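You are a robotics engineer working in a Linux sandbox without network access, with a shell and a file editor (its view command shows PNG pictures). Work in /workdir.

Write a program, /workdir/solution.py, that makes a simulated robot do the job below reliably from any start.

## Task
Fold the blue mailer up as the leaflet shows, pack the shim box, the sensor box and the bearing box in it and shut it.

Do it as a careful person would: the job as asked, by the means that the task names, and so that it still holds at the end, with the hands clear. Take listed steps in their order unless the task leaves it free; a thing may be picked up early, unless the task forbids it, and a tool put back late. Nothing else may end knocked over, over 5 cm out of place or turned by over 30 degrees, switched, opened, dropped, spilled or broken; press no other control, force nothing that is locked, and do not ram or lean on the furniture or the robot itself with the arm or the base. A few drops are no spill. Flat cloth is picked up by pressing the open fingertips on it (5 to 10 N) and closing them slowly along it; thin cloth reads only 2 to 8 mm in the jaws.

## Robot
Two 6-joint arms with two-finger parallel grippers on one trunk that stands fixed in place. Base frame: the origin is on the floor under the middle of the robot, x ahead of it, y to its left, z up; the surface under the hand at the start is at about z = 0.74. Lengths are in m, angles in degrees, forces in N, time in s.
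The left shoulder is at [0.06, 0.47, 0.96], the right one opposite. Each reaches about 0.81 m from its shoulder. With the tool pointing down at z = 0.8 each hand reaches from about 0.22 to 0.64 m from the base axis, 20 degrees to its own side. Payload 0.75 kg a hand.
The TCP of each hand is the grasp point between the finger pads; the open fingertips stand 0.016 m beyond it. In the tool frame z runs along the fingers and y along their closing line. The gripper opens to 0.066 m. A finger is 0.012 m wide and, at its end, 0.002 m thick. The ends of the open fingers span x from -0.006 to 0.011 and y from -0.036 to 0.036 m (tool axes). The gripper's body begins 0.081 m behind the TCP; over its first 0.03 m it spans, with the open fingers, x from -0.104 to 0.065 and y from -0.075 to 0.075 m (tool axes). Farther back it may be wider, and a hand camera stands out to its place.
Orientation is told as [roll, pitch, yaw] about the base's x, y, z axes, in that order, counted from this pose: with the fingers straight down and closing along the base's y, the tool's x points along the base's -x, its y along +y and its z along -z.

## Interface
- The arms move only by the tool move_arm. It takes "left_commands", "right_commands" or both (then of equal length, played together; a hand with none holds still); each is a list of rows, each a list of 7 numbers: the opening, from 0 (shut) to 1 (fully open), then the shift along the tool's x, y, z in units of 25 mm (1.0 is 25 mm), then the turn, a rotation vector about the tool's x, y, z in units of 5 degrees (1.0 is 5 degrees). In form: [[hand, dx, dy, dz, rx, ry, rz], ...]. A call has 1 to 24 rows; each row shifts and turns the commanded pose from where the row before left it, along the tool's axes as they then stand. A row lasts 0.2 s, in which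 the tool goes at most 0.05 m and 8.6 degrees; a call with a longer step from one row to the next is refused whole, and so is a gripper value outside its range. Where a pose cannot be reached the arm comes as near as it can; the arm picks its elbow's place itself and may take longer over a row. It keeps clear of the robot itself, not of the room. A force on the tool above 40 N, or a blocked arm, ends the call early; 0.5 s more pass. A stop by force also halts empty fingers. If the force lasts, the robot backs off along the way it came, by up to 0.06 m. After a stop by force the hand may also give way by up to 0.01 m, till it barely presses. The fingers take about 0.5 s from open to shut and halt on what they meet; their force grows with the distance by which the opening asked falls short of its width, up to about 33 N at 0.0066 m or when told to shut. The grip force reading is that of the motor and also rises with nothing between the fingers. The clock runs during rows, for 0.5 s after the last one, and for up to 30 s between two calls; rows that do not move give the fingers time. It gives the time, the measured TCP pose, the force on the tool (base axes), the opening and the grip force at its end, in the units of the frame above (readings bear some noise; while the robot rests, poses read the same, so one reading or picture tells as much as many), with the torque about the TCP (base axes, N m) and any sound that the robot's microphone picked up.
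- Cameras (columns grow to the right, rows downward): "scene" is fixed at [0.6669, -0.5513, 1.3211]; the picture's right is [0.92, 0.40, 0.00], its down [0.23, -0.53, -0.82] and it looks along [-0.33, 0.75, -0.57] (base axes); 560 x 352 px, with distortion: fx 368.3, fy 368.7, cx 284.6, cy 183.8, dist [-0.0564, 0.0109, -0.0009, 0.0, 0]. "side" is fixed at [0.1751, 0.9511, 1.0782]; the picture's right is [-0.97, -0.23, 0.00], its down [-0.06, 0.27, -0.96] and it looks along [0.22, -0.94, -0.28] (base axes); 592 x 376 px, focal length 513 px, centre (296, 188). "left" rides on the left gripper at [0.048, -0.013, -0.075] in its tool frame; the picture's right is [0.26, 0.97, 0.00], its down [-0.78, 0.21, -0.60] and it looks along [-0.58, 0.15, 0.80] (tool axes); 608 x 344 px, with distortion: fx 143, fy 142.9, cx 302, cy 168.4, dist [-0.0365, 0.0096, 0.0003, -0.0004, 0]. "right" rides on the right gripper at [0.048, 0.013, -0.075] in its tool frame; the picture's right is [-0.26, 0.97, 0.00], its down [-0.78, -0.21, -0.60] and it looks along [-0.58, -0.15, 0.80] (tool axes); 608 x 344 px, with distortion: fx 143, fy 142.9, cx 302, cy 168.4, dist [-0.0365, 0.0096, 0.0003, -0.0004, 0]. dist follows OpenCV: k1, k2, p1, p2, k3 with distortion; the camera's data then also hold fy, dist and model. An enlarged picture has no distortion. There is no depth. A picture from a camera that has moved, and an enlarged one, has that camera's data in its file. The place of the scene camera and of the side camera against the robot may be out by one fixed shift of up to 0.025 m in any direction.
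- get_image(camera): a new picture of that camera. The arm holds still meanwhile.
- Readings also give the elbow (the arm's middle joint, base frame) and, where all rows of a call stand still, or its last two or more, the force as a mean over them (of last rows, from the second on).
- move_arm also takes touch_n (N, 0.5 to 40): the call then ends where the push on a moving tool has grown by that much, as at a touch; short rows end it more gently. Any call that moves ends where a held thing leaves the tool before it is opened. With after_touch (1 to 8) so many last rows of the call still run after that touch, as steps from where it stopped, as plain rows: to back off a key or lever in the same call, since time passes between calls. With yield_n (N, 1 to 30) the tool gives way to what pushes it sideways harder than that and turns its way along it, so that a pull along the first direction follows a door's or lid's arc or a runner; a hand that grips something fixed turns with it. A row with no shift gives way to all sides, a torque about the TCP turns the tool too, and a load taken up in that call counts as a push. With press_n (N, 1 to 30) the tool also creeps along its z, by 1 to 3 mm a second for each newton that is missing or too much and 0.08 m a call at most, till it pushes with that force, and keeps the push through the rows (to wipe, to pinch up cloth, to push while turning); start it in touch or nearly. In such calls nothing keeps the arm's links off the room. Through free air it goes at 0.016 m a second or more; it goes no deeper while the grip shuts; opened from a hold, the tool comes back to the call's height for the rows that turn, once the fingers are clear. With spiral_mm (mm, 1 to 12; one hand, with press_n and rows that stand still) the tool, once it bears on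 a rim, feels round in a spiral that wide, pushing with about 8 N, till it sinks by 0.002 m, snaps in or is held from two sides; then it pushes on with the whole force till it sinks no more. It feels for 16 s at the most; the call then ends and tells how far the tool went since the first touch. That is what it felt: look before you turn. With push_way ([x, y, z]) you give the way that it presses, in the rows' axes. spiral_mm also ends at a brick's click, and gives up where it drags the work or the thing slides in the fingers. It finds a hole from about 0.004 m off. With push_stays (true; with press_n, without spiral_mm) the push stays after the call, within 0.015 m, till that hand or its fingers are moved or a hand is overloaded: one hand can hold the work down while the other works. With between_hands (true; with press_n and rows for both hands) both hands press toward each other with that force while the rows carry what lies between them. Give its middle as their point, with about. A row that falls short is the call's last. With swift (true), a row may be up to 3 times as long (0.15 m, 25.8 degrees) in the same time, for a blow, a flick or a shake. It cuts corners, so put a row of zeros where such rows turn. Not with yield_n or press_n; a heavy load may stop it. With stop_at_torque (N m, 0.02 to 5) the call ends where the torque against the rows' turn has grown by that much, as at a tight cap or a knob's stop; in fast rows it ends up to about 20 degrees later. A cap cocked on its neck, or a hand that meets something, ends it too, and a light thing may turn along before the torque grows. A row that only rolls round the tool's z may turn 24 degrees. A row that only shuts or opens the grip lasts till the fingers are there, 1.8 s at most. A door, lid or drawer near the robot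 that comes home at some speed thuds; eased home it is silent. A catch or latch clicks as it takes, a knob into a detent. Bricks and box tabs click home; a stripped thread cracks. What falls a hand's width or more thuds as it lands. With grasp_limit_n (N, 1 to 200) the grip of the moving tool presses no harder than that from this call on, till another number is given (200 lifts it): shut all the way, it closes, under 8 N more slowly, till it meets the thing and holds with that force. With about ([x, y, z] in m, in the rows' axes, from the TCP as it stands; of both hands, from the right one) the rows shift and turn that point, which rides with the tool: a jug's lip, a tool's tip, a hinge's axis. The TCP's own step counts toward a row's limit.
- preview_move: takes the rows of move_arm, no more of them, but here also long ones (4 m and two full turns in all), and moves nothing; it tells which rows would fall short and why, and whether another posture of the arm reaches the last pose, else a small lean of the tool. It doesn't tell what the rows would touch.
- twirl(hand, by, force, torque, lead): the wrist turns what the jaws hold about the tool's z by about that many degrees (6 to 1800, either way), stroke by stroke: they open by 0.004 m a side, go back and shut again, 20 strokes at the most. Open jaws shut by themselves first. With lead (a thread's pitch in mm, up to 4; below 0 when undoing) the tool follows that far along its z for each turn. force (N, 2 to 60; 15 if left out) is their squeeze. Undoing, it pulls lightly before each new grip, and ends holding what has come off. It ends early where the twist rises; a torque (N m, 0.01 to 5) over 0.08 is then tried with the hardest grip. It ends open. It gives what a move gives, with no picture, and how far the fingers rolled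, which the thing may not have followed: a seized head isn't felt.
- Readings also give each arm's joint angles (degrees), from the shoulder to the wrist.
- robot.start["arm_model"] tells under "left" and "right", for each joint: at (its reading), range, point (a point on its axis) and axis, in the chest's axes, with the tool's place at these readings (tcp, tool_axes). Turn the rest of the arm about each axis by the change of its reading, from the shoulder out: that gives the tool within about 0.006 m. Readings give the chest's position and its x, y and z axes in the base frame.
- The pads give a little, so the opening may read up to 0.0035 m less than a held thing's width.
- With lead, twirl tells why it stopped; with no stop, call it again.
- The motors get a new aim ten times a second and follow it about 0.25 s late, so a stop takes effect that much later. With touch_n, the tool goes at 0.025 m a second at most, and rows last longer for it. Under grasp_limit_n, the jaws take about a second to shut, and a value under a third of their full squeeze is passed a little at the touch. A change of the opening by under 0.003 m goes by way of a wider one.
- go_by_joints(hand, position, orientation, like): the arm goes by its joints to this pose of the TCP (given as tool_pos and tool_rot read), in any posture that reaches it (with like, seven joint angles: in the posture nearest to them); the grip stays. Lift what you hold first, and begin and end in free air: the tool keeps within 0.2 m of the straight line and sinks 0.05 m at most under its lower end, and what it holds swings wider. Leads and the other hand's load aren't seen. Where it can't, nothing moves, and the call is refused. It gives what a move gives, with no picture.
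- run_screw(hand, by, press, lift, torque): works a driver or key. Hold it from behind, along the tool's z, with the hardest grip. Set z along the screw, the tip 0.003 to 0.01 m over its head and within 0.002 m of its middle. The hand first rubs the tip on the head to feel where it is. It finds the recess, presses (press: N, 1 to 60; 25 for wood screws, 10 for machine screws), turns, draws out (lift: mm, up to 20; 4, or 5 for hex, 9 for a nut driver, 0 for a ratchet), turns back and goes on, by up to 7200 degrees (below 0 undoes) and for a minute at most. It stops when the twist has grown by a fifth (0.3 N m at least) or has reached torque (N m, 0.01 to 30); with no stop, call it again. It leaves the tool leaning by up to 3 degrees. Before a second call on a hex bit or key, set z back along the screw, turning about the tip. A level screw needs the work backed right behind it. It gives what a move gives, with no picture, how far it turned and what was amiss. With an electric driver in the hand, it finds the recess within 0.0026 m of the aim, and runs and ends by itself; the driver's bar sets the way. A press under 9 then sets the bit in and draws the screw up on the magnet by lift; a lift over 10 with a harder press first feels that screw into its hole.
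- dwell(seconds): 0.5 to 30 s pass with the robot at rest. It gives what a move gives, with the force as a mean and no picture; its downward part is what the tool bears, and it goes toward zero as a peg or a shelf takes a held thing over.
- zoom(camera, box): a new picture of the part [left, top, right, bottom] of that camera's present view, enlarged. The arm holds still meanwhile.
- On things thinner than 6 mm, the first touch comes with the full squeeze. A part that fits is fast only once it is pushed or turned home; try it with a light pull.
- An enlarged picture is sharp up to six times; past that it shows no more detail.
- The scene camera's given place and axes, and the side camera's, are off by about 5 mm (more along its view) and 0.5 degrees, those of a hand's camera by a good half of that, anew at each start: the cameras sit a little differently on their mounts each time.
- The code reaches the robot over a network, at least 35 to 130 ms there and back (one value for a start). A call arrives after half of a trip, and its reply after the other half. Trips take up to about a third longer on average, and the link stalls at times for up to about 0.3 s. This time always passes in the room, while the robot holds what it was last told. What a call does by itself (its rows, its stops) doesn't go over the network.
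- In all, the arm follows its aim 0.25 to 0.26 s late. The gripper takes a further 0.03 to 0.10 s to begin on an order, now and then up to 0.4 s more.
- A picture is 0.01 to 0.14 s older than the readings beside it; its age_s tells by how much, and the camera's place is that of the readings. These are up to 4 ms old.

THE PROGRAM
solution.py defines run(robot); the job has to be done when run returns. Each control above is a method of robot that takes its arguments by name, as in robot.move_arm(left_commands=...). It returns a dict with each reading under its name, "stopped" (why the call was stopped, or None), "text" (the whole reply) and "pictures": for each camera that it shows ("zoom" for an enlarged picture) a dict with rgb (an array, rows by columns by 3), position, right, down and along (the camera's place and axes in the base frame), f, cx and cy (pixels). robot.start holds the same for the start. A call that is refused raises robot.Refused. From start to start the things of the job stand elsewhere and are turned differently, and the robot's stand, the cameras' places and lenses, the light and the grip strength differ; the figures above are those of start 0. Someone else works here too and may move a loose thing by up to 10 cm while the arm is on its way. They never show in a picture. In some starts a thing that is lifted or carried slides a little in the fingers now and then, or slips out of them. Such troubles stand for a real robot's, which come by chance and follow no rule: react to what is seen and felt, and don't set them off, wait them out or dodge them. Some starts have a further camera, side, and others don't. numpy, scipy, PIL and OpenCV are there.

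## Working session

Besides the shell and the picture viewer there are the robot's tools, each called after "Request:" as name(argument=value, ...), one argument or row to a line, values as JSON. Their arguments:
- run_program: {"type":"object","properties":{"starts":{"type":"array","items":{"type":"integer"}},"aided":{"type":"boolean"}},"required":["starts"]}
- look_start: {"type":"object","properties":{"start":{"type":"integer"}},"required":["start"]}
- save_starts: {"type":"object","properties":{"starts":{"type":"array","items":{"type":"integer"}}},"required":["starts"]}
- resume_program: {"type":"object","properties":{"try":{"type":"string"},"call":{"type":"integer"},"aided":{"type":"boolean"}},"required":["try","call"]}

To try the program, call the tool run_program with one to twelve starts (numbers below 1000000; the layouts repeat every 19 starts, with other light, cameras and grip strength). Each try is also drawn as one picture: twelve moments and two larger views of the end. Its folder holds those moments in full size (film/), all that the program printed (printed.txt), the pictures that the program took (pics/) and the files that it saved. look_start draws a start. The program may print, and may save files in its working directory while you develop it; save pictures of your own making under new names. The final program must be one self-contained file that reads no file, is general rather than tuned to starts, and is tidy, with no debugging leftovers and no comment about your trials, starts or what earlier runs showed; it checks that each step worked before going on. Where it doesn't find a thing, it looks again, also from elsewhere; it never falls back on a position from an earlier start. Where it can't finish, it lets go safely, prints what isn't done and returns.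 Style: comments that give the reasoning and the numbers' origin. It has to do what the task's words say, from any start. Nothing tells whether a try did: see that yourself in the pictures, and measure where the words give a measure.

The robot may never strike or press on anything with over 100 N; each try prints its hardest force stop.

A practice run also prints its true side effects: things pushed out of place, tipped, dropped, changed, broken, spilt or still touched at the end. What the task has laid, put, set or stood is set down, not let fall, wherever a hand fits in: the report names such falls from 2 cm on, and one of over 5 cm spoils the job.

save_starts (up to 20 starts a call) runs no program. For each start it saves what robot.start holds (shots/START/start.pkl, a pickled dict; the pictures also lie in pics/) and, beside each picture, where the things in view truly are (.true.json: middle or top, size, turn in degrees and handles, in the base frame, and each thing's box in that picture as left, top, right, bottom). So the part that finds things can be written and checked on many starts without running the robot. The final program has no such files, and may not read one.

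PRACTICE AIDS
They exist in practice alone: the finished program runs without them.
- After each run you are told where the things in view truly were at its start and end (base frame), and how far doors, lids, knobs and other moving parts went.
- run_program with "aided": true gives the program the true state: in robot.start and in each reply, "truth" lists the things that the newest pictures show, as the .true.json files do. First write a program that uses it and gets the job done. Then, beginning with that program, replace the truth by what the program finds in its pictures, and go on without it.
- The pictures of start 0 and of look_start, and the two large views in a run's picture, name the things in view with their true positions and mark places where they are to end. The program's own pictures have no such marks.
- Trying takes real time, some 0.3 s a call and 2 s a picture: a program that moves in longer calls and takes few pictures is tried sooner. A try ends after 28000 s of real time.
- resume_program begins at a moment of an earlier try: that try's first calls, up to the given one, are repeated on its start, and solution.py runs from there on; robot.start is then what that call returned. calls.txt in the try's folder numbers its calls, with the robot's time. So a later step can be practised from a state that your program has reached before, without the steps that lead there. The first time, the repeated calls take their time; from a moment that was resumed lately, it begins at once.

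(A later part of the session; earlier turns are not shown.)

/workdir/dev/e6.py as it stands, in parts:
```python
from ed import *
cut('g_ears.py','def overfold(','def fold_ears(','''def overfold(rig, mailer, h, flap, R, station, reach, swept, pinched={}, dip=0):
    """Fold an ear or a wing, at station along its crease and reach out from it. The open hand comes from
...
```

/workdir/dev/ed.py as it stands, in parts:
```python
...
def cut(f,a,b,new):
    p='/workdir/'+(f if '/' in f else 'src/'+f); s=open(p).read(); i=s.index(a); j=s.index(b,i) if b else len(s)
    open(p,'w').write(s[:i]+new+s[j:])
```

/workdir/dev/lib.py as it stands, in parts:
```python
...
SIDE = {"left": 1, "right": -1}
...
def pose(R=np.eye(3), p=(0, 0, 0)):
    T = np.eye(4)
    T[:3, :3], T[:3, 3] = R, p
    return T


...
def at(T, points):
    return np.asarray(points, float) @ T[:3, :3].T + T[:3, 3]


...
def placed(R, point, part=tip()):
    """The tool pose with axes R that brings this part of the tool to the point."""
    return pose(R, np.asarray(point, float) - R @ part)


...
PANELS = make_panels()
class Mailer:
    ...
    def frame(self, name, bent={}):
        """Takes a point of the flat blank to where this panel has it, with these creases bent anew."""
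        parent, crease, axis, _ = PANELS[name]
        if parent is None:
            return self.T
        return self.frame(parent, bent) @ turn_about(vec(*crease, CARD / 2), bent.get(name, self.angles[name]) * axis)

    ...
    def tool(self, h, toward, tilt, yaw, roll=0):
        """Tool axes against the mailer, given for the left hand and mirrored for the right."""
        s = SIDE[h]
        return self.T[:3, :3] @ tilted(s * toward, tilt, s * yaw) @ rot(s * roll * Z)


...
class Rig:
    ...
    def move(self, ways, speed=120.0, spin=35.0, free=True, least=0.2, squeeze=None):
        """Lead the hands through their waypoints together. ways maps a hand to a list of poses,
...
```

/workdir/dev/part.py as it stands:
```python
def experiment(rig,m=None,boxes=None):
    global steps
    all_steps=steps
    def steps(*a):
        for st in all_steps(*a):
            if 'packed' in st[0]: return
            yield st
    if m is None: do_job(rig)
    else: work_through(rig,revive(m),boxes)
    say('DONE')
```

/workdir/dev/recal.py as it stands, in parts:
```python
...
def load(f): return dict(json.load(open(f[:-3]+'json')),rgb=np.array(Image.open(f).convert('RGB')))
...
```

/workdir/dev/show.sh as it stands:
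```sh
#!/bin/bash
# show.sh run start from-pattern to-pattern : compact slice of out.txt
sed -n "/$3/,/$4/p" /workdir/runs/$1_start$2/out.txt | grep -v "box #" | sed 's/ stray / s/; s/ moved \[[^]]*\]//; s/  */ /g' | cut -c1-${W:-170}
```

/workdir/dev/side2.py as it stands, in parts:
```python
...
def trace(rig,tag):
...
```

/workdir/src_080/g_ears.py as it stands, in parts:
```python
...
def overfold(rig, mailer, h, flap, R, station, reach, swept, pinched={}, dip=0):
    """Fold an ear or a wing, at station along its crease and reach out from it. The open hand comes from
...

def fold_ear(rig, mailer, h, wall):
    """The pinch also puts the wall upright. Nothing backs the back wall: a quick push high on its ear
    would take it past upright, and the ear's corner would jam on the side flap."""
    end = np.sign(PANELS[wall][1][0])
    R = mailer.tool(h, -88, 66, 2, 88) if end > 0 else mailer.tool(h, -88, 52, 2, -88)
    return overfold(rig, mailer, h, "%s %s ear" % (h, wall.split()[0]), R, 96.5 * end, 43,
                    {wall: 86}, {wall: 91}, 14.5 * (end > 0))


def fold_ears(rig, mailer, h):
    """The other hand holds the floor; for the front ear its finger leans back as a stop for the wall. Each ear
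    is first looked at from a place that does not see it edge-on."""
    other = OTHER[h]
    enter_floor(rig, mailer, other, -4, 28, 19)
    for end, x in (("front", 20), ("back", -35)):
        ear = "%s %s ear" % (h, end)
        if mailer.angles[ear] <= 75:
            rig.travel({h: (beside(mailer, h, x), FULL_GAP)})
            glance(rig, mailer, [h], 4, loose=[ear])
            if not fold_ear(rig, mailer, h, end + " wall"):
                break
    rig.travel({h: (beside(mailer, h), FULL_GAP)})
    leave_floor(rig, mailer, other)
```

```bash
cd /workdir; for r in "079 37" "079 42" "078 28"; do echo "=== $r"; W=150 dev/show.sh $r "STAGE the left ears in" "STAGE the left wall latched" | grep -v TEXT; done; cat dev/side.py | head -40
```

```text
=== 079 37
STAGE the left ears in (0) #271 t445 at(417,3,-3)
 seen #281 s0.05 met 168 err [ 0.1 0.2 -0.1] 
 swept #286 t469 l[-27 84 45] e[4 3 -1] r[-4 -26 5] e[1 0 1] M(417,3,0 y-3 t0) F=90 B=81 Lfe=110 Lbe=-12
 held gap 8 #288 t479 l[-55 57 40] e[1 -2 1] r[-4 -26 5] e[1 0 1] M(418,2,0 y-3 t0) F=88 B=81 Lfe=172 Lbe=-12
 seen #293 s0.04 met 184 err [0.8 2.5 0. ] 
 paused #297 t503 l[38 128 29] e[0 -3 3] r[-4 -26 5] e[1 0 1] M(417,2,0 y-3 t0) F=87 B=86 Lfe=102 Lbe=36
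 paused #299 t508 l[31 119 34] e[1 0 2] r[-5 -26 5] e[1 0 1] M(417,2,0 y-3 t0) F=87 B=85 Lfe=102 Lbe=52
 swept #300 t510 l[26 87 43] e[-1 2 1] r[-5 -26 5] e[1 0 1] M(417,2,0 y-3 t0) F=87 B=83 Lfe=102 Lbe=102
 held gap 8 #302 t521 l[58 59 39] e[-2 -2 2] r[-4 -26 5] e[1 1 1] M(417,2,0 y-3 t0) F=87 B=86 Lfe=102 Lbe=172
 seen #310 s0.04 met 414 err [ 0.1 0.9 -0.1] 
STAGE the right ears in (0) #310 t534 at(417,3,-4)
 seen #320 s0.04 met 195 err [ 1. -0. -0.3] 
 swept #325 t558 l[-3 29 4] e[0 -1 0] r[-28 -85 42] e[5 -1 2] M(416,2,0 y-3 t0) F=90 B=86 Rfe=108 Rbe=-18
 held gap 8 #327 t568 l[-3 29 4] e[1 -1 0] r[-57 -55 38] e[4 1 3] M(416,2,0 y-3 t0) F=85 B=86 Rfe=172 Rbe=-18
 seen #332 s0.04 met 172 err [ 0.6 0. -0.1] 
 paused #336 t592 l[-4 30 4] e[1 -1 0] r[36 -125 31] e[1 1 1] M(416,2,0 y-3 t0) F=83 B=88 Rfe=102 Rbe=38
 paused #338 t598 l[-4 30 4] e[1 -1 0] r[30 -116 37] e[2 0 0] M(416,2,0 y-3 t0) F=83 B=90 Rfe=102 Rbe=53
 swept #339 t599 l[-4 30 4] e[1 -1 0] r[25 -84 46] e[0 -2 -2] M(416,2,0 y-3 t0) F=83 B=84 Rfe=102 Rbe=104
 held gap 9 #341 t610 l[-4 30 4] e[1 -2 0] r[53 -56 38] e[1 0 3] M(416,3,0 y-3 t0) F=83 B=92 Rfe=102 Rbe=172
 seen #349 s0.03 met 456 err [ 0.1 0.6 -0.1] 
STAGE the left wall latched (0) #349 t623 at(416,4,-3)
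=== 079 42
STAGE the left ears in (0) #249 t421 at(419,-1,-2)
 seen #259 s0.07 met 165 err [-1. -0.7 -0.1] 
 swept #264 t446 l[-25 81 45] e[1 5 -1] r[-3 -27 5] e[0 0 1] M(422,-1,0 y-1 t0) F=89 B=80 Lfe=117 Lbe=-14
 held gap 8 #266 t457 l[-56 54 43] e[0 0 -1] r[-3 -27 5] e[0 0 1] M(422,-1,0 y-2 t0) F=86 B=80 Lfe=172 Lbe=-14
 seen #271 s0.05 met 186 err [-0.4 0.9 0.1] 
 paused #275 t481 l[36 125 29] e[1 -1 3] r[-3 -27 5] e[0 0 1] M(422,-2,0 y-2 t0) F=83 B=86 Lfe=102 Lbe=40
 paused #277 t487 l[30 117 35] e[1 0 1] r[-3 -27 5] e[0 0 1] M(422,-2,0 y-2 t0) F=83 B=86 Lfe=102 Lbe=55
 swept #278 t489 l[24 84 45] e[-1 3 -1] r[-3 -27 5] e[0 0 1] M(422,-2,0 y-2 t0) F=83 B=81 Lfe=102 Lbe=104
 held gap 8 #280 t500 l[56 56 41] e[-2 -1 1] r[-3 -27 4] e[0 0 1] M(422,-2,0 y-2 t0) F=83 B=88 Lfe=102 Lbe=172
 seen #288 s0.05 met 436 err [-0.2 0.4 0. ] 
STAGE the right ears in (0) #288 t513 at(419,-2,-2)
 seen #298 s0.06 met 209 err [ 0.1 1. -0.1] 
 swept #303 t538 l[-3 29 5] e[1 -1 1] r[-28 -85 42] e[5 -1 2] M(422,-2,0 y-2 t0) F=89 B=86 Rfe=112 Rbe=-20
 held gap 8 #305 t549 l[-3 29 5] e[1 -1 1] r[-55 -54 39] e[2 0 2] M(421,-1,0 y-2 t0) F=85 B=86 Rfe=172 Rbe=-20
 seen #310 s0.04 met 187 err [-0.3 1. 0. ] 
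 paused #314 t574 l[-4 29 5] e[2 -1 1] r[37 -122 32] e[0 -1 0] M(421,-1,0 y-2 t0) F=83 B=92 Rfe=102 Rbe=38
 paused #316 t579 l[-3 29 5] e[2 -1 1] r[30 -114 35] e[2 -2 1] M(421,-1,0 y-2 t0) F=83 B=92 Rfe=102 Rbe=56
 swept #317 t581 l[-3 29 5] e[2 -1 1] r[22 -80 45] e[2 -5 -1] M(421,-1,0 y-2 t0) F=83 B=88 Rfe=102 Rbe=110
 held gap 8 #319 t592 l[-4 29 5] e[3 -2 1] r[56 -56 39] e[-1 1 2] M(421,0,1 y-1 t0) F=83 B=90 Rfe=102 Rbe=172
 seen #327 s0.05 met 446 err [-0.3 -0.4 -0.1] 
STAGE the left wall latched (0) #327 t606 at(417,-2,-2)
=== 078 28
STAGE the left ears in (0) #255 t432 at(412,4,-1)
 seen #265 s0.03 met 189 err [-0.5 -0.6 -0.2] 
 swept #270 t458 l[-27 82 44] e[4 4 0] r[-5 -26 4] e[1 0 1] M(414,7,0 y0 t0) F=90 B=81 Lfe=115 Lbe=-14
 held gap 8 #272 t469 l[-56 54 41] e[1 1 1] r[-4 -26 4] e[0 1 1] M(415,6,0 y-1 t0) F=86 B=81 Lfe=172 Lbe=-14
 seen #277 s0.02 met 175 err [-0.8 0.7 -0.2] 
 paused #281 t493 l[39 127 41] e[0 -3 1] r[-4 -26 4] e[1 1 1] M(414,6,0 y-1 t0) F=85 B=91 Lfe=102 Lbe=32
 paused #283 t499 l[31 119 43] e[1 -2 1] r[-4 -26 4] e[1 1 1] M(414,6,0 y-1 t0) F=84 B=93 Lfe=102 Lbe=47
 swept #284 t501 l[25 87 45] e[-1 1 -1] r[-4 -26 4] e[1 1 1] M(414,6,0 y-1 t0) F=84 B=91 Lfe=102 Lbe=103
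 held gap 8 #286 t512 l[57 59 40] e[-3 -4 2] r[-4 -26 4] e[1 1 1] M(414,6,0 y-1 t0) F=84 B=87 Lfe=102 Lbe=172
 seen #294 s0.04 met 408 err [ 0.3 0.6 -0.1] 
STAGE the right ears in (0) #294 t524 at(411,2,-1)
 seen #304 s0.04 met 200 err [ 0.5 0.4 -0.2] 
 swept #309 t550 l[-2 29 4] e[1 -1 1] r[-29 -84 43] e[6 -2 1] M(413,6,0 y0 t0) F=90 B=85 Rfe=111 Rbe=-16
 held gap 8 #311 t561 l[-2 29 4] e[1 -1 1] r[-57 -55 40] e[3 1 1] M(413,6,0 y0 t0) F=86 B=85 Rfe=172 Rbe=-16
 seen #316 s0.04 met 173 err [ 0. 0.6 -0.2] 
 paused #320 t584 l[-2 29 4] e[1 -1 1] r[38 -126 42] e[0 3 1] M(412,6,0 y0 t0) F=83 B=92 Rfe=102 Rbe=30
 paused #322 t590 l[-2 29 4] e[1 -1 1] r[31 -118 44] e[1 2 0] M(412,6,0 y0 t0) F=83 B=92 Rfe=102 Rbe=46
 swept #323 t592 l[-2 29 4] e[1 -1 1] r[24 -86 46] e[-1 0 -2] M(412,6,0 y0 t0) F=83 B=90 Rfe=102 Rbe=104
 held gap 8 #325 t603 l[-2 29 4] e[1 -1 1] r[56 -58 40] e[-1 4 1] M(412,6,0 y0 t0) F=83 B=87 Rfe=102 Rbe=172
 seen #333 s0.03 met 437 err [-0.1 0.1 -0. ] 
STAGE the left wall latched (0) #333 t616 at(409,3,-1)
def experiment(rig,m=None,boxes=None):
    if DRY: return
    c=pickle.load(open('/workdir/dev/recal.pkl','rb')); rig.robot.last=rig.robot.dwell(seconds=0.5)
    r=rig.robot.get_image(camera='scene'); c=min(c.values(),key=lambda v:np.linalg.norm(np.array(v['cam'])-r['pictures']['scene']['position']))
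    for h,a in rig.arms.items(): a.error,a.mount=c[h]; a.restart()
    t=true_mailer(dict(truth=[x for k in ('left','right','scene') for x in rig.robot.get_image(camera=k)['truth']])); m=Mailer(t.T); m.angles.update(t.angles); TR['m']=m; rig.fix=np.eye(4)
    say('start',{SHORT[k]:round(a) for k,a in m.angles.items()})
    survey(rig,m); rig.fix=m.T@inv(t.T)
    for h in SIDES:
        for attempt in range(3):
            if h in m.latched: break
            stage(rig,m,{},'the %s wall latched'%h,attempt); N=h[0].upper(); TR['only']+=' %sfe %sbe'%(N,N); TR['hands']=h[0]; TR['until']=9999
            try: bring(rig,m); fold_side(rig,m,h); survey(rig,m,unsure=side_creases(h))
            except GiveUp as trouble: mishap(rig,trouble); back_off(rig); survey(rig,m,unsure=side_creases(h))
    say('DONE',m.latched)
SIDES=['left']
```

```bash
cd /workdir; cat > dev/t_F.py <<'E'
import pickle,sys,numpy as np
L=pickle.load(open('/workdir/runs/%s/log.pkl'%sys.argv[1],'rb'))
for e in L:
    if int(sys.argv[2])<=e['n']<=int(sys.argv[3]):
        t={x['name']:x for x in e['r'].get('truth',[])}
        g=lambda k:round(t['blue mailer '+k]['now'],1) if 'blue mailer '+k in t else None
        print(e['n'],e['name'][:8],round(e['r'].get('clock',0)),'F',g('front wall'),'B',g('back wall'),'Lfe',g('left front ear'),'Rfe',g('right front ear'),'gaps',[round(1000*e['r'].get(h+'_finger_gap',0)) for h in('left','right')])
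E
python3 dev/t_F.py 079_start42 250 327 | grep -v "get_imag"
```

```text
253 move_arm 426 F 88.9 B 80.5 Lfe -12.0 Rfe -17.8 gaps [64, 0]
254 move_arm 427 F 88.9 B 80.5 Lfe -12.0 Rfe -17.8 gaps [64, 0]
255 move_arm 428 F 88.9 B 80.5 Lfe -12.0 Rfe -17.8 gaps [64, 0]
256 move_arm 430 F 88.8 B 80.5 Lfe -12.0 Rfe -17.8 gaps [64, 0]
257 move_arm 431 F 88.8 B 80.5 Lfe -12.0 Rfe -17.8 gaps [64, 0]
258 move_arm 433 F 88.8 B 80.5 Lfe -12.0 Rfe -17.8 gaps [64, 0]
260 move_arm 438 F 88.8 B 80.5 Lfe -12.0 Rfe -17.8 gaps [64, 0]
261 move_arm 440 F 88.8 B 80.5 Lfe -12.0 Rfe -17.7 gaps [64, 0]
262 move_arm 442 F 88.8 B 80.5 Lfe -12.0 Rfe -17.7 gaps [64, 0]
263 move_arm 445 F 91.2 B 80.5 Lfe 49.1 Rfe -17.7 gaps [64, 0]
264 move_arm 446 F 89.0 B 80.5 Lfe 116.7 Rfe -17.7 gaps [64, 0]
265 move_arm 450 F 86.8 B 80.4 Lfe 172.0 Rfe -17.7 gaps [8, 0]
266 dwell 457 F 85.6 B 80.4 Lfe 172.0 Rfe -17.7 gaps [8, 0]
267 move_arm 460 F 83.1 B 80.4 Lfe 102.6 Rfe -17.7 gaps [40, 0]
268 move_arm 462 F 83.1 B 80.4 Lfe 102.4 Rfe -17.7 gaps [40, 0]
269 move_arm 467 F 83.1 B 80.4 Lfe 102.4 Rfe -17.7 gaps [66, 0]
270 move_arm 469 F 83.1 B 80.4 Lfe 102.4 Rfe -17.7 gaps [66, 0]
272 move_arm 472 F 83.1 B 80.4 Lfe 102.4 Rfe -17.7 gaps [66, 0]
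273 move_arm 474 F 83.1 B 80.7 Lfe 102.4 Rfe -17.7 gaps [66, 0]
274 move_arm 477 F 83.1 B 85.8 Lfe 102.4 Rfe -17.7 gaps [65, 0]
275 dwell 481 F 83.1 B 85.8 Lfe 102.4 Rfe -17.7 gaps [65, 0]
276 move_arm 482 F 83.1 B 85.8 Lfe 102.4 Rfe -17.7 gaps [65, 0]
277 dwell 487 F 83.1 B 85.8 Lfe 102.4 Rfe -17.7 gaps [65, 0]
278 move_arm 489 F 83.1 B 80.8 Lfe 102.4 Rfe -17.7 gaps [66, 0]
279 move_arm 492 F 83.1 B 87.5 Lfe 102.4 Rfe -17.7 gaps [7, 0]
280 dwell 500 F 83.1 B 88.2 Lfe 102.4 Rfe -17.7 gaps [8, 0]
281 move_arm 502 F 83.1 B 86.1 Lfe 102.4 Rfe -17.7 gaps [41, 0]
282 move_arm 504 F 83.1 B 86.1 Lfe 102.4 Rfe -17.7 gaps [41, 0]
283 move_arm 507 F 83.1 B 86.1 Lfe 102.4 Rfe -17.7 gaps [66, 0]
284 move_arm 508 F 83.1 B 86.1 Lfe 102.4 Rfe -17.7 gaps [66, 0]
285 move_arm 510 F 83.1 B 86.1 Lfe 102.4 Rfe -17.7 gaps [66, 0]
286 move_arm 513 F None B None Lfe 102.4 Rfe -17.7 gaps [66, 66]
292 move_arm 517 F 83.1 B 86.1 Lfe 102.4 Rfe -17.7 gaps [0, 66]
293 move_arm 519 F 83.1 B 86.1 Lfe 102.4 Rfe -17.7 gaps [0, 66]
294 move_arm 520 F 83.1 B 86.1 Lfe 102.4 Rfe -17.7 gaps [0, 66]
295 move_arm 521 F 83.1 B 85.7 Lfe 102.4 Rfe -17.7 gaps [0, 66]
296 move_arm 522 F 83.0 B 85.7 Lfe 102.4 Rfe -17.7 gaps [0, 66]
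297 move_arm 524 F 83.0 B 85.7 Lfe 102.4 Rfe -17.7 gaps [0, 66]
299 move_arm 530 F 83.0 B 85.7 Lfe 102.4 Rfe -17.7 gaps [0, 66]
300 move_arm 532 F 83.0 B 85.7 Lfe 102.4 Rfe -17.7 gaps [0, 66]
301 move_arm 534 F 83.0 B 85.7 Lfe 102.4 Rfe -17.7 gaps [0, 66]
302 move_arm 536 F 90.8 B 85.7 Lfe 102.4 Rfe 47.4 gaps [0, 66]
303 move_arm 538 F 89.2 B 85.7 Lfe 102.4 Rfe 111.9 gaps [0, 66]
304 move_arm 542 F 88.2 B 85.7 Lfe 102.3 Rfe 172.0 gaps [0, 8]
305 dwell 549 F 85.2 B 85.7 Lfe 102.3 Rfe 172.0 gaps [0, 8]
306 move_arm 552 F 83.0 B 85.7 Lfe 102.3 Rfe 102.3 gaps [0, 41]
307 move_arm 554 F 83.0 B 85.7 Lfe 102.3 Rfe 102.3 gaps [0, 41]
308 move_arm 560 F 83.0 B 85.7 Lfe 102.3 Rfe 102.3 gaps [0, 66]
309 move_arm 561 F 83.0 B 85.7 Lfe 102.3 Rfe 102.3 gaps [0, 66]
311 move_arm 565 F 83.0 B 85.7 Lfe 102.3 Rfe 102.3 gaps [0, 66]
312 move_arm 566 F 83.0 B 86.4 Lfe 102.3 Rfe 102.3 gaps [0, 66]
313 move_arm 569 F 83.0 B 92.3 Lfe 102.3 Rfe 102.3 gaps [0, 65]
314 dwell 574 F 83.0 B 92.3 Lfe 102.3 Rfe 102.3 gaps [0, 65]
315 move_arm 575 F 83.0 B 92.4 Lfe 102.3 Rfe 102.3 gaps [0, 65]
316 dwell 579 F 83.0 B 92.4 Lfe 102.3 Rfe 102.3 gaps [0, 66]
317 move_arm 581 F 83.0 B 88.5 Lfe 102.3 Rfe 102.3 gaps [0, 66]
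318 move_arm 584 F 83.0 B 86.8 Lfe 102.3 Rfe 102.3 gaps [0, 7]
319 dwell 592 F 83.0 B 89.8 Lfe 102.3 Rfe 102.3 gaps [0, 8]
320 move_arm 595 F 83.0 B 90.7 Lfe 102.3 Rfe 102.2 gaps [0, 41]
321 move_arm 597 F 83.0 B 86.6 Lfe 102.3 Rfe 102.2 gaps [0, 41]
322 move_arm 600 F 83.0 B 86.5 Lfe 102.3 Rfe 102.2 gaps [0, 66]
323 move_arm 601 F 83.0 B 86.5 Lfe 102.3 Rfe 102.2 gaps [0, 66]
324 move_arm 602 F 83.0 B 86.5 Lfe 102.3 Rfe 102.2 gaps [0, 66]
325 move_arm 606 F None B None Lfe 102.3 Rfe 102.2 gaps [66, 66]
```

```bash
cd /workdir/dev; python3 - <<'E'
from ed import *
cut('g_ears.py','def fold_ear(rig','def fold_ears(rig','''def nudge_front(rig, mailer, h, R):
    """The crease has some 6 degrees of play, and the pinch leaves the front wall at the outer end of it.
    Its ears then stand too high for the side walls to close over them, so the shut jaws tip it back in."""
    def to(angle, y):
        return placed(R, at(mailer.frame("front wall", {"front wall": angle}), (-116.5, y * SIDE[h], -5)))
    rig.move({h: [(to(70, 150), 0), to(70, 55)]}, 100, least=0.6)
    rig.move({h: [to(94, 55)]}, 25, free=False)
    trace(rig, "nudged")
    rig.move({h: [to(70, 55), to(70, 150), pose(p=40 * Z) @ to(70, 200)]}, 100)


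def fold_ear(rig, mailer, h, wall):
    """The pinch also puts the wall upright. Nothing backs the back wall: a quick push high on its ear
    would take it past upright, and the ear's corner would jam on the side flap."""
    end = np.sign(PANELS[wall][1][0])
    R = mailer.tool(h, -88, 66, 2, 88) if end > 0 else mailer.tool(h, -88, 52, 2, -88)
    folded = overfold(rig, mailer, h, "%s %s ear" % (h, wall.split()[0]), R, 96.5 * end, 43,
                      {wall: 86}, {wall: 91}, 14.5 * (end > 0))
    if folded and end < 0:
        nudge_front(rig, mailer, h, R)
    return folded


''')
E
cd ..; ./build.sh dev/part.py
```

```text
Done: the back wall raised
Done: the back wall upright
Done: the front wall raised
Done: the front wall upright
Done: the left ears in
Done: the right ears in
Done: the left wall latched
Done: the right wall latched
DONE
dry: 792 s shift_blank:995 l tip+1/Lbe -3,tip+1/Lwing -3,tip+1/lid -3; shift_blank:995 r tip-1/Rout -3,tip+1/Rout -3; raise_wall:1204 l f+1/Lbe -1,f+1/Lfe -0; overbend:1223 r rail/Rwing 3; enter_floor:1276 r f+1/F 2,f-1/F 2; overfold:1305 l f-1/Lfe 3; nudge_front:1338 l f-1/F 2,f-1/Lfe 4; nudge_front:1339 l tip+1/o_rail 9,f+1/o_rail 10,f-1/o_rail 10; enter_floor:1276 l f+1/F 2,f-1/F 2; nudge_front:1339 r tip-1/o_rail 9,f-1/o_rail 10,f+1/o_rail 10; nudge_front:1341 r f+1/F 2,f+1/Rfe 4; overfold:1305 r f+1/Rbe -1; roll_flap:1496 l rail/o_rail 9; roll_flap:1509 l f+1/Lbe 1,f+1/Lfe 4; roll_flap:1496 r rail/o_rail 10; roll_flap:1509 r f-1/Rbe 2,f-1/Rfe 4
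```

```bash
cd /workdir; sed -i 's/to(70, 55)/to(70, 62)/g; s/to(94, 55)/to(94, 62)/' src/g_ears.py; ./build.sh dev/part.py | tail -1 | tr ';' '\n' | grep nudge
```

```text
 nudge_front:1338 l f-1/F 4
 nudge_front:1341 r f+1/F 4
```

Request:
run_program(
  starts=[64,68],
  aided=true,
)

```text
start 64: the program ran to its end; ended at 998 s after 569 calls; force stops 1, the hardest at 40 N; side effects: none; picture: runs/089_start64/film.png
truly, at the start (base frame, m): blue mailer middle [0.264, 0.054, 0.741], turned -97.0 degrees; shim box middle [0.346, 0.429, 0.748], turned 47.0 degrees; blue mailer inside top [0.268, 0.053, 0.743], turned -97.0 degrees; sensor box middle [0.46, 0.252, 0.748], turned -44.0 degrees; bearing box middle [0.443, -0.397, 0.748], turned -105.0 degrees; blue mailer right back ear middle [0.34, -0.072, 0.741], turned to 0.0 degrees (shut 90.0, open 0.0); blue mailer left inner wall middle [0.291, 0.261, 0.741], turned to 0.0 degrees (shut 90.0, open 0.0); blue mailer right lid wing middle [0.432, -0.078, 0.741], turned to 0.0 degrees (shut 90.0, open 0.0); blue mailer right outer wall middle [0.247, -0.075, 0.741], turned to -0.0 degrees (shut 90.0, open 0.0); blue mailer left wall top middle [0.286, 0.222, 0.741], turned to 0.0 degrees (shut 90.0, open 0.0); blue mailer left back ear middle [0.37, 0.156, 0.741], turned to 0.0 degrees (shut 90.0, open 0.0); blue mailer right wall top middle [0.242, -0.115, 0.741], turned to 0.0 degrees (shut 90.0, open 0.0); blue mailer back wall middle [0.356, 0.042, 0.741], turned to -0.0 degrees (shut 90.0, open 0.0); blue mailer right inner wall middle [0.237, -0.154, 0.741], turned to 0.0 degrees (shut 90.0, open 0.0); blue mailer left lid wing middle [0.46, 0.138, 0.741], turned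 to 0.0 degrees (shut 90.0, open 0.0); blue mailer left outer wall middle [0.281, 0.183, 0.741], turned to -0.0 degrees (shut 90.0, open 0.0)
truly, at the end (base frame, m): blue mailer middle [0.427, 0.006, 0.741], turned -95.0 degrees; shim box middle [0.346, 0.429, 0.748], turned 47.0 degrees; blue mailer inside top [0.431, 0.006, 0.743], turned -95.0 degrees; sensor box middle [0.497, 0.443, 0.748], turned 1.0 degrees; bearing box middle [0.44, -0.436, 0.748], turned 180.0 degrees; blue mailer left wall top middle [0.434, 0.096, 0.815], turned to 80.3 degrees (shut 90.0, open 0.0); blue mailer right wall top middle [0.419, -0.084, 0.815], turned to 80.7 degrees (shut 90.0, open 0.0); blue mailer left lid wing middle [0.515, 0.109, 0.866], turned to 0.9 degrees (shut 90.0, open 0.0); blue mailer right lid wing middle [0.498, -0.109, 0.866], turned to 0.2 degrees (shut 90.0, open 0.0); blue mailer right front ear middle [0.388, -0.081, 0.777], turned to 89.5 degrees (shut 90.0, open 0.0); blue mailer left front ear middle [0.402, 0.099, 0.777], turned to 89.5 degrees (shut 90.0, open 0.0); blue mailer right outer wall middle [0.419, -0.087, 0.778], turned to 89.7 degrees (shut 90.0, open 0.0); blue mailer left outer wall middle [0.434, 0.099, 0.778], turned to 89.7 degrees (shut 90.0, open 0.0); blue mailer right inner wall middle [0.42, -0.08, 0.78], turned to 98.6 degrees (shut 90.0, open 0.0); blue mailer left inner wall middle [0.433, 0.092, 0.78], turned to 99.0 degrees (shut 90.0, open 0.0); blue mailer left back ear middle [0.468, 0.093, 0.779], turned to 89.5 degrees (shut 90.0, open 0.0)
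truly, parts that move: blue mailer right back ear turns from 90 (shut) to 0 (open) degrees: 0 at the start, -16.1 to 172 on the way, 89.5 at the end; blue mailer left inner wall turns from 90 (shut) to 0 (open) degrees: 0 at the start, -0.1 to 110.6 on the way, 99 at the end; blue mailer right lid wing turns from 90 (shut) to 0 (open) degrees: 0 at the start, 0 to 3.4 on the way, 0.2 at the end; blue mailer right outer wall turns from 90 (shut) to 0 (open) degrees: -0 at the start, -0 to 90.8 on the way, 89.7 at the end; blue mailer left wall top turns from 90 (shut) to 0 (open) degrees: 0 at the start, -1.2 to 91.4 on the way, 80.3 at the end; blue mailer left back ear turns from 90 (shut) to 0 (open) degrees: 0 at the start, -28.4 to 172 on the way, 89.5 at the end; blue mailer right wall top turns from 90 (shut) to 0 (open) degrees: 0 at the start, -0.2 to 94.7 on the way, 80.7 at the end; blue mailer back wall turns from 90 (shut) to 0 (open) degrees: -0 at the start, -0 to 148.2 on the way, 85.2 at the end
Done: the back wall raised
Done: the back wall upright
Done: the front wall raised
Done: the front wall upright
Done: the left ears in
Done: the right ears in
Done: the left wall latched
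Done: the right wall latched

start 68: the program ran to its end; ended at 863 s after 502 calls; force stops 0; side effects: none; picture: runs/089_start68/film.png
truly, at the start (base frame, m): blue mailer middle [0.292, 0.05, 0.741], turned -93.0 degrees; shim box middle [0.455, 0.315, 0.748], turned -59.0 degrees; blue mailer inside top [0.296, 0.05, 0.743], turned -93.0 degrees; sensor box middle [0.325, 0.497, 0.748], turned 96.0 degrees; bearing box middle [0.261, -0.254, 0.748], turned -100.0 degrees; blue mailer right outer wall middle [0.285, -0.08, 0.741], turned to -0.0 degrees (shut 90.0, open 0.0); blue mailer right wall top middle [0.282, -0.119, 0.741], turned to 0.0 degrees (shut 90.0, open 0.0); blue mailer right front ear middle [0.194, -0.059, 0.741], turned to -0.0 degrees (shut 90.0, open 0.0); blue mailer right back ear middle [0.377, -0.07, 0.741], turned to 0.0 degrees (shut 90.0, open 0.0); blue mailer front wall middle [0.2, 0.056, 0.741], turned to -0.0 degrees (shut 90.0, open 0.0); blue mailer back wall middle [0.385, 0.045, 0.741], turned to -0.0 degrees (shut 90.0, open 0.0); blue mailer right inner wall middle [0.28, -0.158, 0.741], turned to 0.0 degrees (shut 90.0, open 0.0); blue mailer left inner wall middle [0.304, 0.259, 0.741], turned to 0.0 degrees (shut 90.0, open 0.0); blue mailer left wall top middle [0.302, 0.22, 0.741], turned to 0.0 degrees (shut 90.0, open 0.0); blue mailer left outer wall middle [0.3, 0.18, 0.741], turned to -0.0 degrees (shut 90.0, open 0.0); blue mailer right lid wing middle [0.469, -0.069, 0.741], turned to 0.0 degrees (shut 90.0, open 0.0)
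truly, at the end (base frame, m): blue mailer middle [0.418, -0.001, 0.741], turned -92.0 degrees; shim box middle [0.444, 0.436, 0.748], turned -1.0 degrees; blue mailer inside top [0.422, -0.001, 0.743], turned -92.0 degrees; sensor box middle [0.325, 0.497, 0.748], turned 96.0 degrees; bearing box middle [0.287, -0.38, 0.748], turned 179.0 degrees; blue mailer left wall top middle [0.421, 0.089, 0.815], turned to 81.8 degrees (shut 90.0, open 0.0); blue mailer right wall top middle [0.415, -0.091, 0.815], turned to 80.9 degrees (shut 90.0, open 0.0); blue mailer left lid wing middle [0.501, 0.105, 0.866], turned to 0.9 degrees (shut 90.0, open 0.0); blue mailer right lid wing middle [0.493, -0.113, 0.866], turned to 1.1 degrees (shut 90.0, open 0.0); blue mailer left front ear middle [0.389, 0.09, 0.777], turned to 89.5 degrees (shut 90.0, open 0.0); blue mailer left outer wall middle [0.421, 0.092, 0.778], turned to 89.7 degrees (shut 90.0, open 0.0); blue mailer right front ear middle [0.383, -0.09, 0.777], turned to 89.5 degrees (shut 90.0, open 0.0); blue mailer right outer wall middle [0.415, -0.094, 0.778], turned to 89.7 degrees (shut 90.0, open 0.0); blue mailer left inner wall middle [0.421, 0.085, 0.78], turned to 97.6 degrees (shut 90.0, open 0.0); blue mailer right inner wall middle [0.415, -0.087, 0.78], turned to 98.5 degrees (shut 90.0, open 0.0); blue mailer left back ear middle [0.455, 0.088, 0.778], turned to 89.5 degrees (shut 90.0, open 0.0)
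truly, parts that move: blue mailer right outer wall turns from 90 (shut) to 0 (open) degrees: -0 at the start, -0.1 to 90.7 on the way, 89.7 at the end; blue mailer right wall top turns from 90 (shut) to 0 (open) degrees: 0 at the start, 0 to 97.9 on the way, 80.9 at the end; blue mailer right front ear turns from 90 (shut) to 0 (open) degrees: -0 at the start, -31.8 to 172 on the way, 89.5 at the end; blue mailer right back ear turns from 90 (shut) to 0 (open) degrees: 0 at the start, -19.3 to 172 on the way, 89.5 at the end; blue mailer front wall turns from 90 (shut) to 0 (open) degrees: -0 at the start, -0 to 148.1 on the way, 88.8 at the end; blue mailer back wall turns from 90 (shut) to 0 (open) degrees: -0 at the start, -0 to 149.2 on the way, 85.9 at the end; blue mailer right inner wall turns from 90 (shut) to 0 (open) degrees: 0 at the start, -0.1 to 109.9 on the way, 98.5 at the end; blue mailer left inner wall turns from 90 (shut) to 0 (open) degrees: 0 at the start, -0.1 to 110.4 on the way, 97.6 at the end
Done: the back wall raised
Done: the back wall upright
Done: the front wall raised
Done: the front wall upright
Done: the left ears in
Done: the right ears in
Done: the left wall latched
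Done: the right wall latched
```

```bash
cd /workdir; ls -l --time-style=full-iso runs/089_start64/{solution.py,out.txt,film.png,ck_28.pkl} runs/089_start68/{out.txt,film.png} | cut -c30-; for s in 64 68; do echo == $s; grep -E "STAGE|MISHAP|lifted|taken|  up #|nudged|TEXT|down gap|pressed" runs/089_start$s/out.txt | sed 's/  */ /g' | cut -c1-140; done
```

```text
223 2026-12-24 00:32:58.064258314 +0000 runs/089_start64/ck_28.pkl
939 1970-01-01 00:00:00.000000000 +0000 runs/089_start64/film.png
480 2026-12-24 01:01:46.817855313 +0000 runs/089_start64/out.txt
767 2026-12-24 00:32:05.349978843 +0000 runs/089_start64/solution.py
414 1970-01-01 00:00:00.000000000 +0000 runs/089_start68/film.png
785 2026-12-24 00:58:38.445846307 +0000 runs/089_start68/out.txt
== 64
STAGE the back wall raised (0) #28 t35 at(264,51,-8)
 lifted #80 t115 l[92 120 30] e[-1 -2 0] r[-21 -145 142] e[0 -2 -2] M(340,3,1 y0 t0) B=0 lid=0 Lbe=11
 taken #90 t131 l[105 125 -12] e[-3 0 0] r[4 -6 3] e[1 1 1] M(339,3,0 y0 t0) B=1 lid=-1 Lbe=33
 up #98 t152 l[50 119 43] e[3 -6 5] r[5 -6 3] e[0 3 1] M(340,0,0 y-3 t0) B=67 Lbe=40
 [99] TEXT stopped in row 6 (left hand): the held thing left the tool; the commanded pose is now the 
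 [100] TEXT stopped in row 6 (left hand): the held thing left the tool; the commanded pose is now the 
 [105] TEXT stopped in row 2 (right hand): the force on the tool passed its limit at 40 N (the reading
STAGE the back wall raised (1) #111 t173 at(396,7,-2)
 lifted #134 t215 l[87 115 27] e[1 0 1] r[-27 -147 139] e[2 -3 1] M(352,3,25 y1 t25) B=28 lid=0 Lbe=26
 taken #144 t232 l[106 114 -8] e[0 5 -4] r[5 -11 3] e[2 0 1] M(346,4,0 y1 t0) B=17 lid=0 Lbe=32
 up #152 t251 l[66 106 50] e[-1 -4 -2] r[5 -11 3] e[2 0 1] M(345,4,0 y1 t0) B=75 lid=-1 Lbe=23
 [153] TEXT stopped in row 1 (left hand): the held thing left the tool; the commanded pose is now the 
STAGE the back wall upright (0) #163 t270 at(406,4,5)
STAGE the front wall raised (0) #212 t358 at(402,6,7)
 lifted #228 t386 l[-92 116 29] e[0 -2 1] r[-18 -149 139] e[0 -1 1] M(401,10,1 y7 t0) F=0 Lfe=13
 taken #238 t401 l[-96 122 -12] e[-2 2 0] r[16 -40 4] e[1 2 1] M(400,7,0 y9 t0) F=3 Lfe=34
 [241] TEXT stopped in row 4 (left hand): the held thing left the tool; the commanded pose is now the 
 [244] TEXT stopped in row 1 (left hand): the held thing left the tool; the commanded pose is now the 
 [245] TEXT stopped in row 4 (left hand): the held thing left the tool; the commanded pose is now the 
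 up #249 t424 l[-63 119 42] e[-3 -5 6] r[15 -40 5] e[-9 9 0] M(412,2,1 y9 t1) F=62 Lfe=28
 [250] TEXT stopped in row 4 (left hand): the held thing left the tool; the commanded pose is now the 
STAGE the front wall upright (0) #260 t442 at(409,1,11)
STAGE the left ears in (0) #321 t542 at(420,3,-5)
 nudged #342 t587 l[-69 60 57] e[6 1 5] r[-4 -27 4] e[-1 1 1] M(422,5,0 y-5 t0) F=91 B=77 Lfe=102 Lbe=-5
STAGE the right ears in (0) #363 t641 at(421,1,-6)
 nudged #384 t684 l[-5 26 5] e[-1 -2 0] r[-70 -60 58] e[11 -1 4] M(423,5,0 y-4 t0) F=90 B=84 Rfe=102 Rbe=-16
STAGE the left wall latched (0) #405 t738 at(423,2,-4)
 [481] TEXT stopped in row 10 (left hand): the held thing left the tool; the commanded pose is now the
 [482] TEXT stopped in row 2 (left hand): the held thing left the tool; the commanded pose is now the 
 [486] TEXT heard: click, click
 down gap 10 #486 t862 l[-5 85 16] e[0 0 -5] r[0 -65 3] e[-2 2 1] M(426,3,0 y-5 t0) F=89 Lout=90 Ltop=80 Lin=100
STAGE the right wall latched (0) #495 t876 at(426,0,-6)
 [560] TEXT heard: click, click
 down gap 10 #560 t984 l[-1 68 4] e[1 -4 1] r[-3 -84 18] e[0 0 -4] M(427,6,0 y-5 t0) F=89 Rout=90 Rtop=80 Rin=100
== 68
STAGE the back wall raised (0) #28 t34 at(290,51,-3)
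 lifted #82 t114 l[91 120 31] e[-2 -1 -2] r[-20 -144 140] e[-1 -3 0] M(340,1,1 y0 t0) B=0 lid=0 Lbe=11
 taken #92 t129 l[104 124 -11] e[-4 0 -2] r[5 -8 3] e[0 0 0] M(341,3,0 y0 t0) B=2 lid=-2 Lbe=38
 up #100 t148 l[50 112 45] e[6 -4 4] r[5 -8 3] e[0 1 0] M(341,1,0 y-1 t0) B=80 lid=0 Lbe=32
 [101] TEXT stopped in row 7 (left hand): the held thing left the tool; the commanded pose is now the 
STAGE the back wall upright (0) #111 t168 at(406,8,2)
STAGE the front wall raised (0) #160 t253 at(399,11,6)
 lifted #175 t277 l[-97 117 27] e[3 -1 3] r[-21 -146 140] e[-1 -2 0] M(402,7,1 y5 t0) F=0 Lfe=12
 taken #185 t292 l[-106 122 -12] e[2 2 0] r[15 -37 4] e[0 0 0] M(403,7,0 y6 t0) F=3 Lfe=34
 up #193 t311 l[-69 112 46] e[-6 -4 3] r[14 -37 4] e[-7 6 0] M(412,3,1 y3 t0) F=68 Lfe=23
 [194] TEXT stopped in row 4 (left hand): the held thing left the tool; the commanded pose is now the 
STAGE the front wall upright (0) #204 t330 at(407,1,4)
STAGE the left ears in (0) #256 t419 at(415,2,-1)
 nudged #277 t462 l[-69 63 60] e[8 0 2] r[-4 -28 4] e[-1 1 1] M(417,-1,0 y-2 t0) F=91 B=80 Lfe=102 Lbe=-11
STAGE the right ears in (0) #298 t515 at(415,2,-2)
 nudged #319 t558 l[-6 27 4] e[0 -1 1] r[-71 -61 58] e[11 -1 4] M(417,0,0 y-2 t0) F=90 B=85 Rfe=102 Rbe=-19
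STAGE the left wall latched (0) #340 t611 at(414,4,-1)
 [425] TEXT heard: click, click
 down gap 10 #425 t739 l[0 85 17] e[0 0 -1] r[-1 -63 3] e[0 4 1] M(417,-4,0 y-3 t0) F=89 B=86 Lout=90 Ltop=81 Lin=99
STAGE the right wall latched (0) #434 t752 at(415,-1,-2)
 [493] TEXT heard: click, click
 down gap 10 #493 t849 l[-1 65 3] e[0 -2 1] r[-2 -86 12] e[1 0 1] M(418,-1,0 y-2 t0) F=89 Rout=90 Rtop=80 Rin=100
```

```bash
cd /workdir; cat > dev/t_raise.py <<'E'
import pickle,sys,re
for run in sys.argv[1:]:
    L=pickle.load(open('/workdir/runs/%s/log.pkl'%run,'rb')); o=[]
    for what,k,n in re.findall(r'STAGE the (\w+ wall) upright \((\d)\) #(\d+)',open('/workdir/runs/%s/out.txt'%run).read()):
        v=[x['now'] for e in L if e['n']<=int(n) for x in e['r'].get('truth',[]) if x['name']=='blue mailer '+what]
        o.append((what,k,v[-1] if v else None))
    print(run,o)
E
python3 dev/t_raise.py 089_start64 089_start68 079_start37 079_start42 078_start28; diff src_080/f_walls.py src/f_walls.py | grep '^<' | cut -c1-160; grep -n "left the tool" -B3 -A8 src/d_rig.py | head -50; uptime
```

```text
089_start64 [('back wall', '0', 32.5), ('front wall', '0', 33.8)]
089_start68 [('back wall', '0', 34.5), ('front wall', '0', 37.2)]
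079_start37 [('back wall', '0', 41.4), ('front wall', '0', 43.9)]
079_start42 [('back wall', '0', 46.5), ('front wall', '0', 42.6)]
078_start28 [('back wall', '0', 44.6), ('front wall', '0', 45.8)]
< FORK = {"back wall": [(0, -90, 60, 0, 66), (12, -90, 65, 5, 66), (25, -95, 72, 20, 66), (40, -100, 75, 35, 66),
<                       (60, -100, 76, 55, 66), (80, -96, 74, 75, 66), (98, -95, 71, 92, 66), (112, -95, 67, 92, 66),
<                       (134, -95, 65, 93, 66), (144, -99, 59, 100, 66), (160, -95, 52, 102, 66)],
<         "front wall": [(0, -90, 60, 0, 66), (12, -90, 64, -5, 66), (25, -85, 68, -20, 66), (40, -80, 70, -35, 66),
<                        (60, -80, 67, -55, 66), (80, -84, 63, -75, 66), (98, -85, 61, -90, 66), (112, -85, 59, -90, 56),
<                        (126, -82, 56, -90, 46), (140, -80, 52, -90, 36), (160, -80, 46, -90, 30)]}
< def fork(mailer, wall, angle, y=82, z=0, r=57):
<     point = at(frame, (np.sign(PANELS[wall][1][0]) * (56.5 + r), y, z))
<     end, ear = np.sign(PANELS[wall][1][0]), "left %s ear" % wall.split()[0]
<     R = from_side("left", bent, {1: -17, -1: 32}[end]) @ rot(180 * Z)
< def fork_under(rig, mailer, wall, spot, lean):
<     """Slide a finger under the raised left ear and on under the flat wall."""
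<     rig.move({"left": [to(155, 30, 25), to(152, 58, 10), to(150, 58, 5)]}, 80)
<     rig.move({"left": [to(139, 58, 5.2), fork(mailer, wall, 0, 122, 6.5, 52)[0]]}, 30, free=False)
<     rig.move({"left": [(fork(mailer, wall, 0, 88, 7, 52)[0], FULL_GAP, -1.5 * mailer.T[:3, 1])]}, 30, free=False)
<     """Lift the wall's left ear, get a finger under it and keep the wall upright till it has taken a set."""
<     end = np.sign(PANELS[wall][1][0])
<         if lift_ear(rig, mailer, end):
<         rig.move({"left": [pose(p=70 * Z) @ rig["left"].aim]})
<     fork_under(rig, mailer, wall, spot, lean)
<     lean_on(rig, "left", [fork(mailer, wall, a) for a in (12, 25, 40, 52, 64, 76, 82)])
<     rig.wait(8)
<     fork_out(rig, mailer, wall, 84)
156-            # Card that gives way between the jaws reads as a lost grip, and the joints' friction can lift a
157-            # firm push to the force limit for a moment. A stop ends every push, so both hands ease back
158-            # in and go on; the caller checks its own grip. A second stop by force is an obstacle.
159:            spare -= "left the tool" not in why
160-            row = re.search(r"row (\d+)", why)
161-            if spare < 0 or not row:
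162-                raise GiveUp("a move was stopped: " + why.split(";")[0])
163-            rest = [{**stay, **aims} for aims in plan[int(row[1]) - 1:]]
164-            plan = self.plan({h: [aim] for h, aim in rest[0].items()}, 40, 20, 0.4) + rest[1:]
165-        for h in ways:
166-            if free and not self[h].push.any():
167-                self[h].learn((self[h].q - before[h]) * self[h].drag > 0.3)
 01:03:50 up 20:27,  0 users,  load average: 0.07, 0.06, 0.01
```

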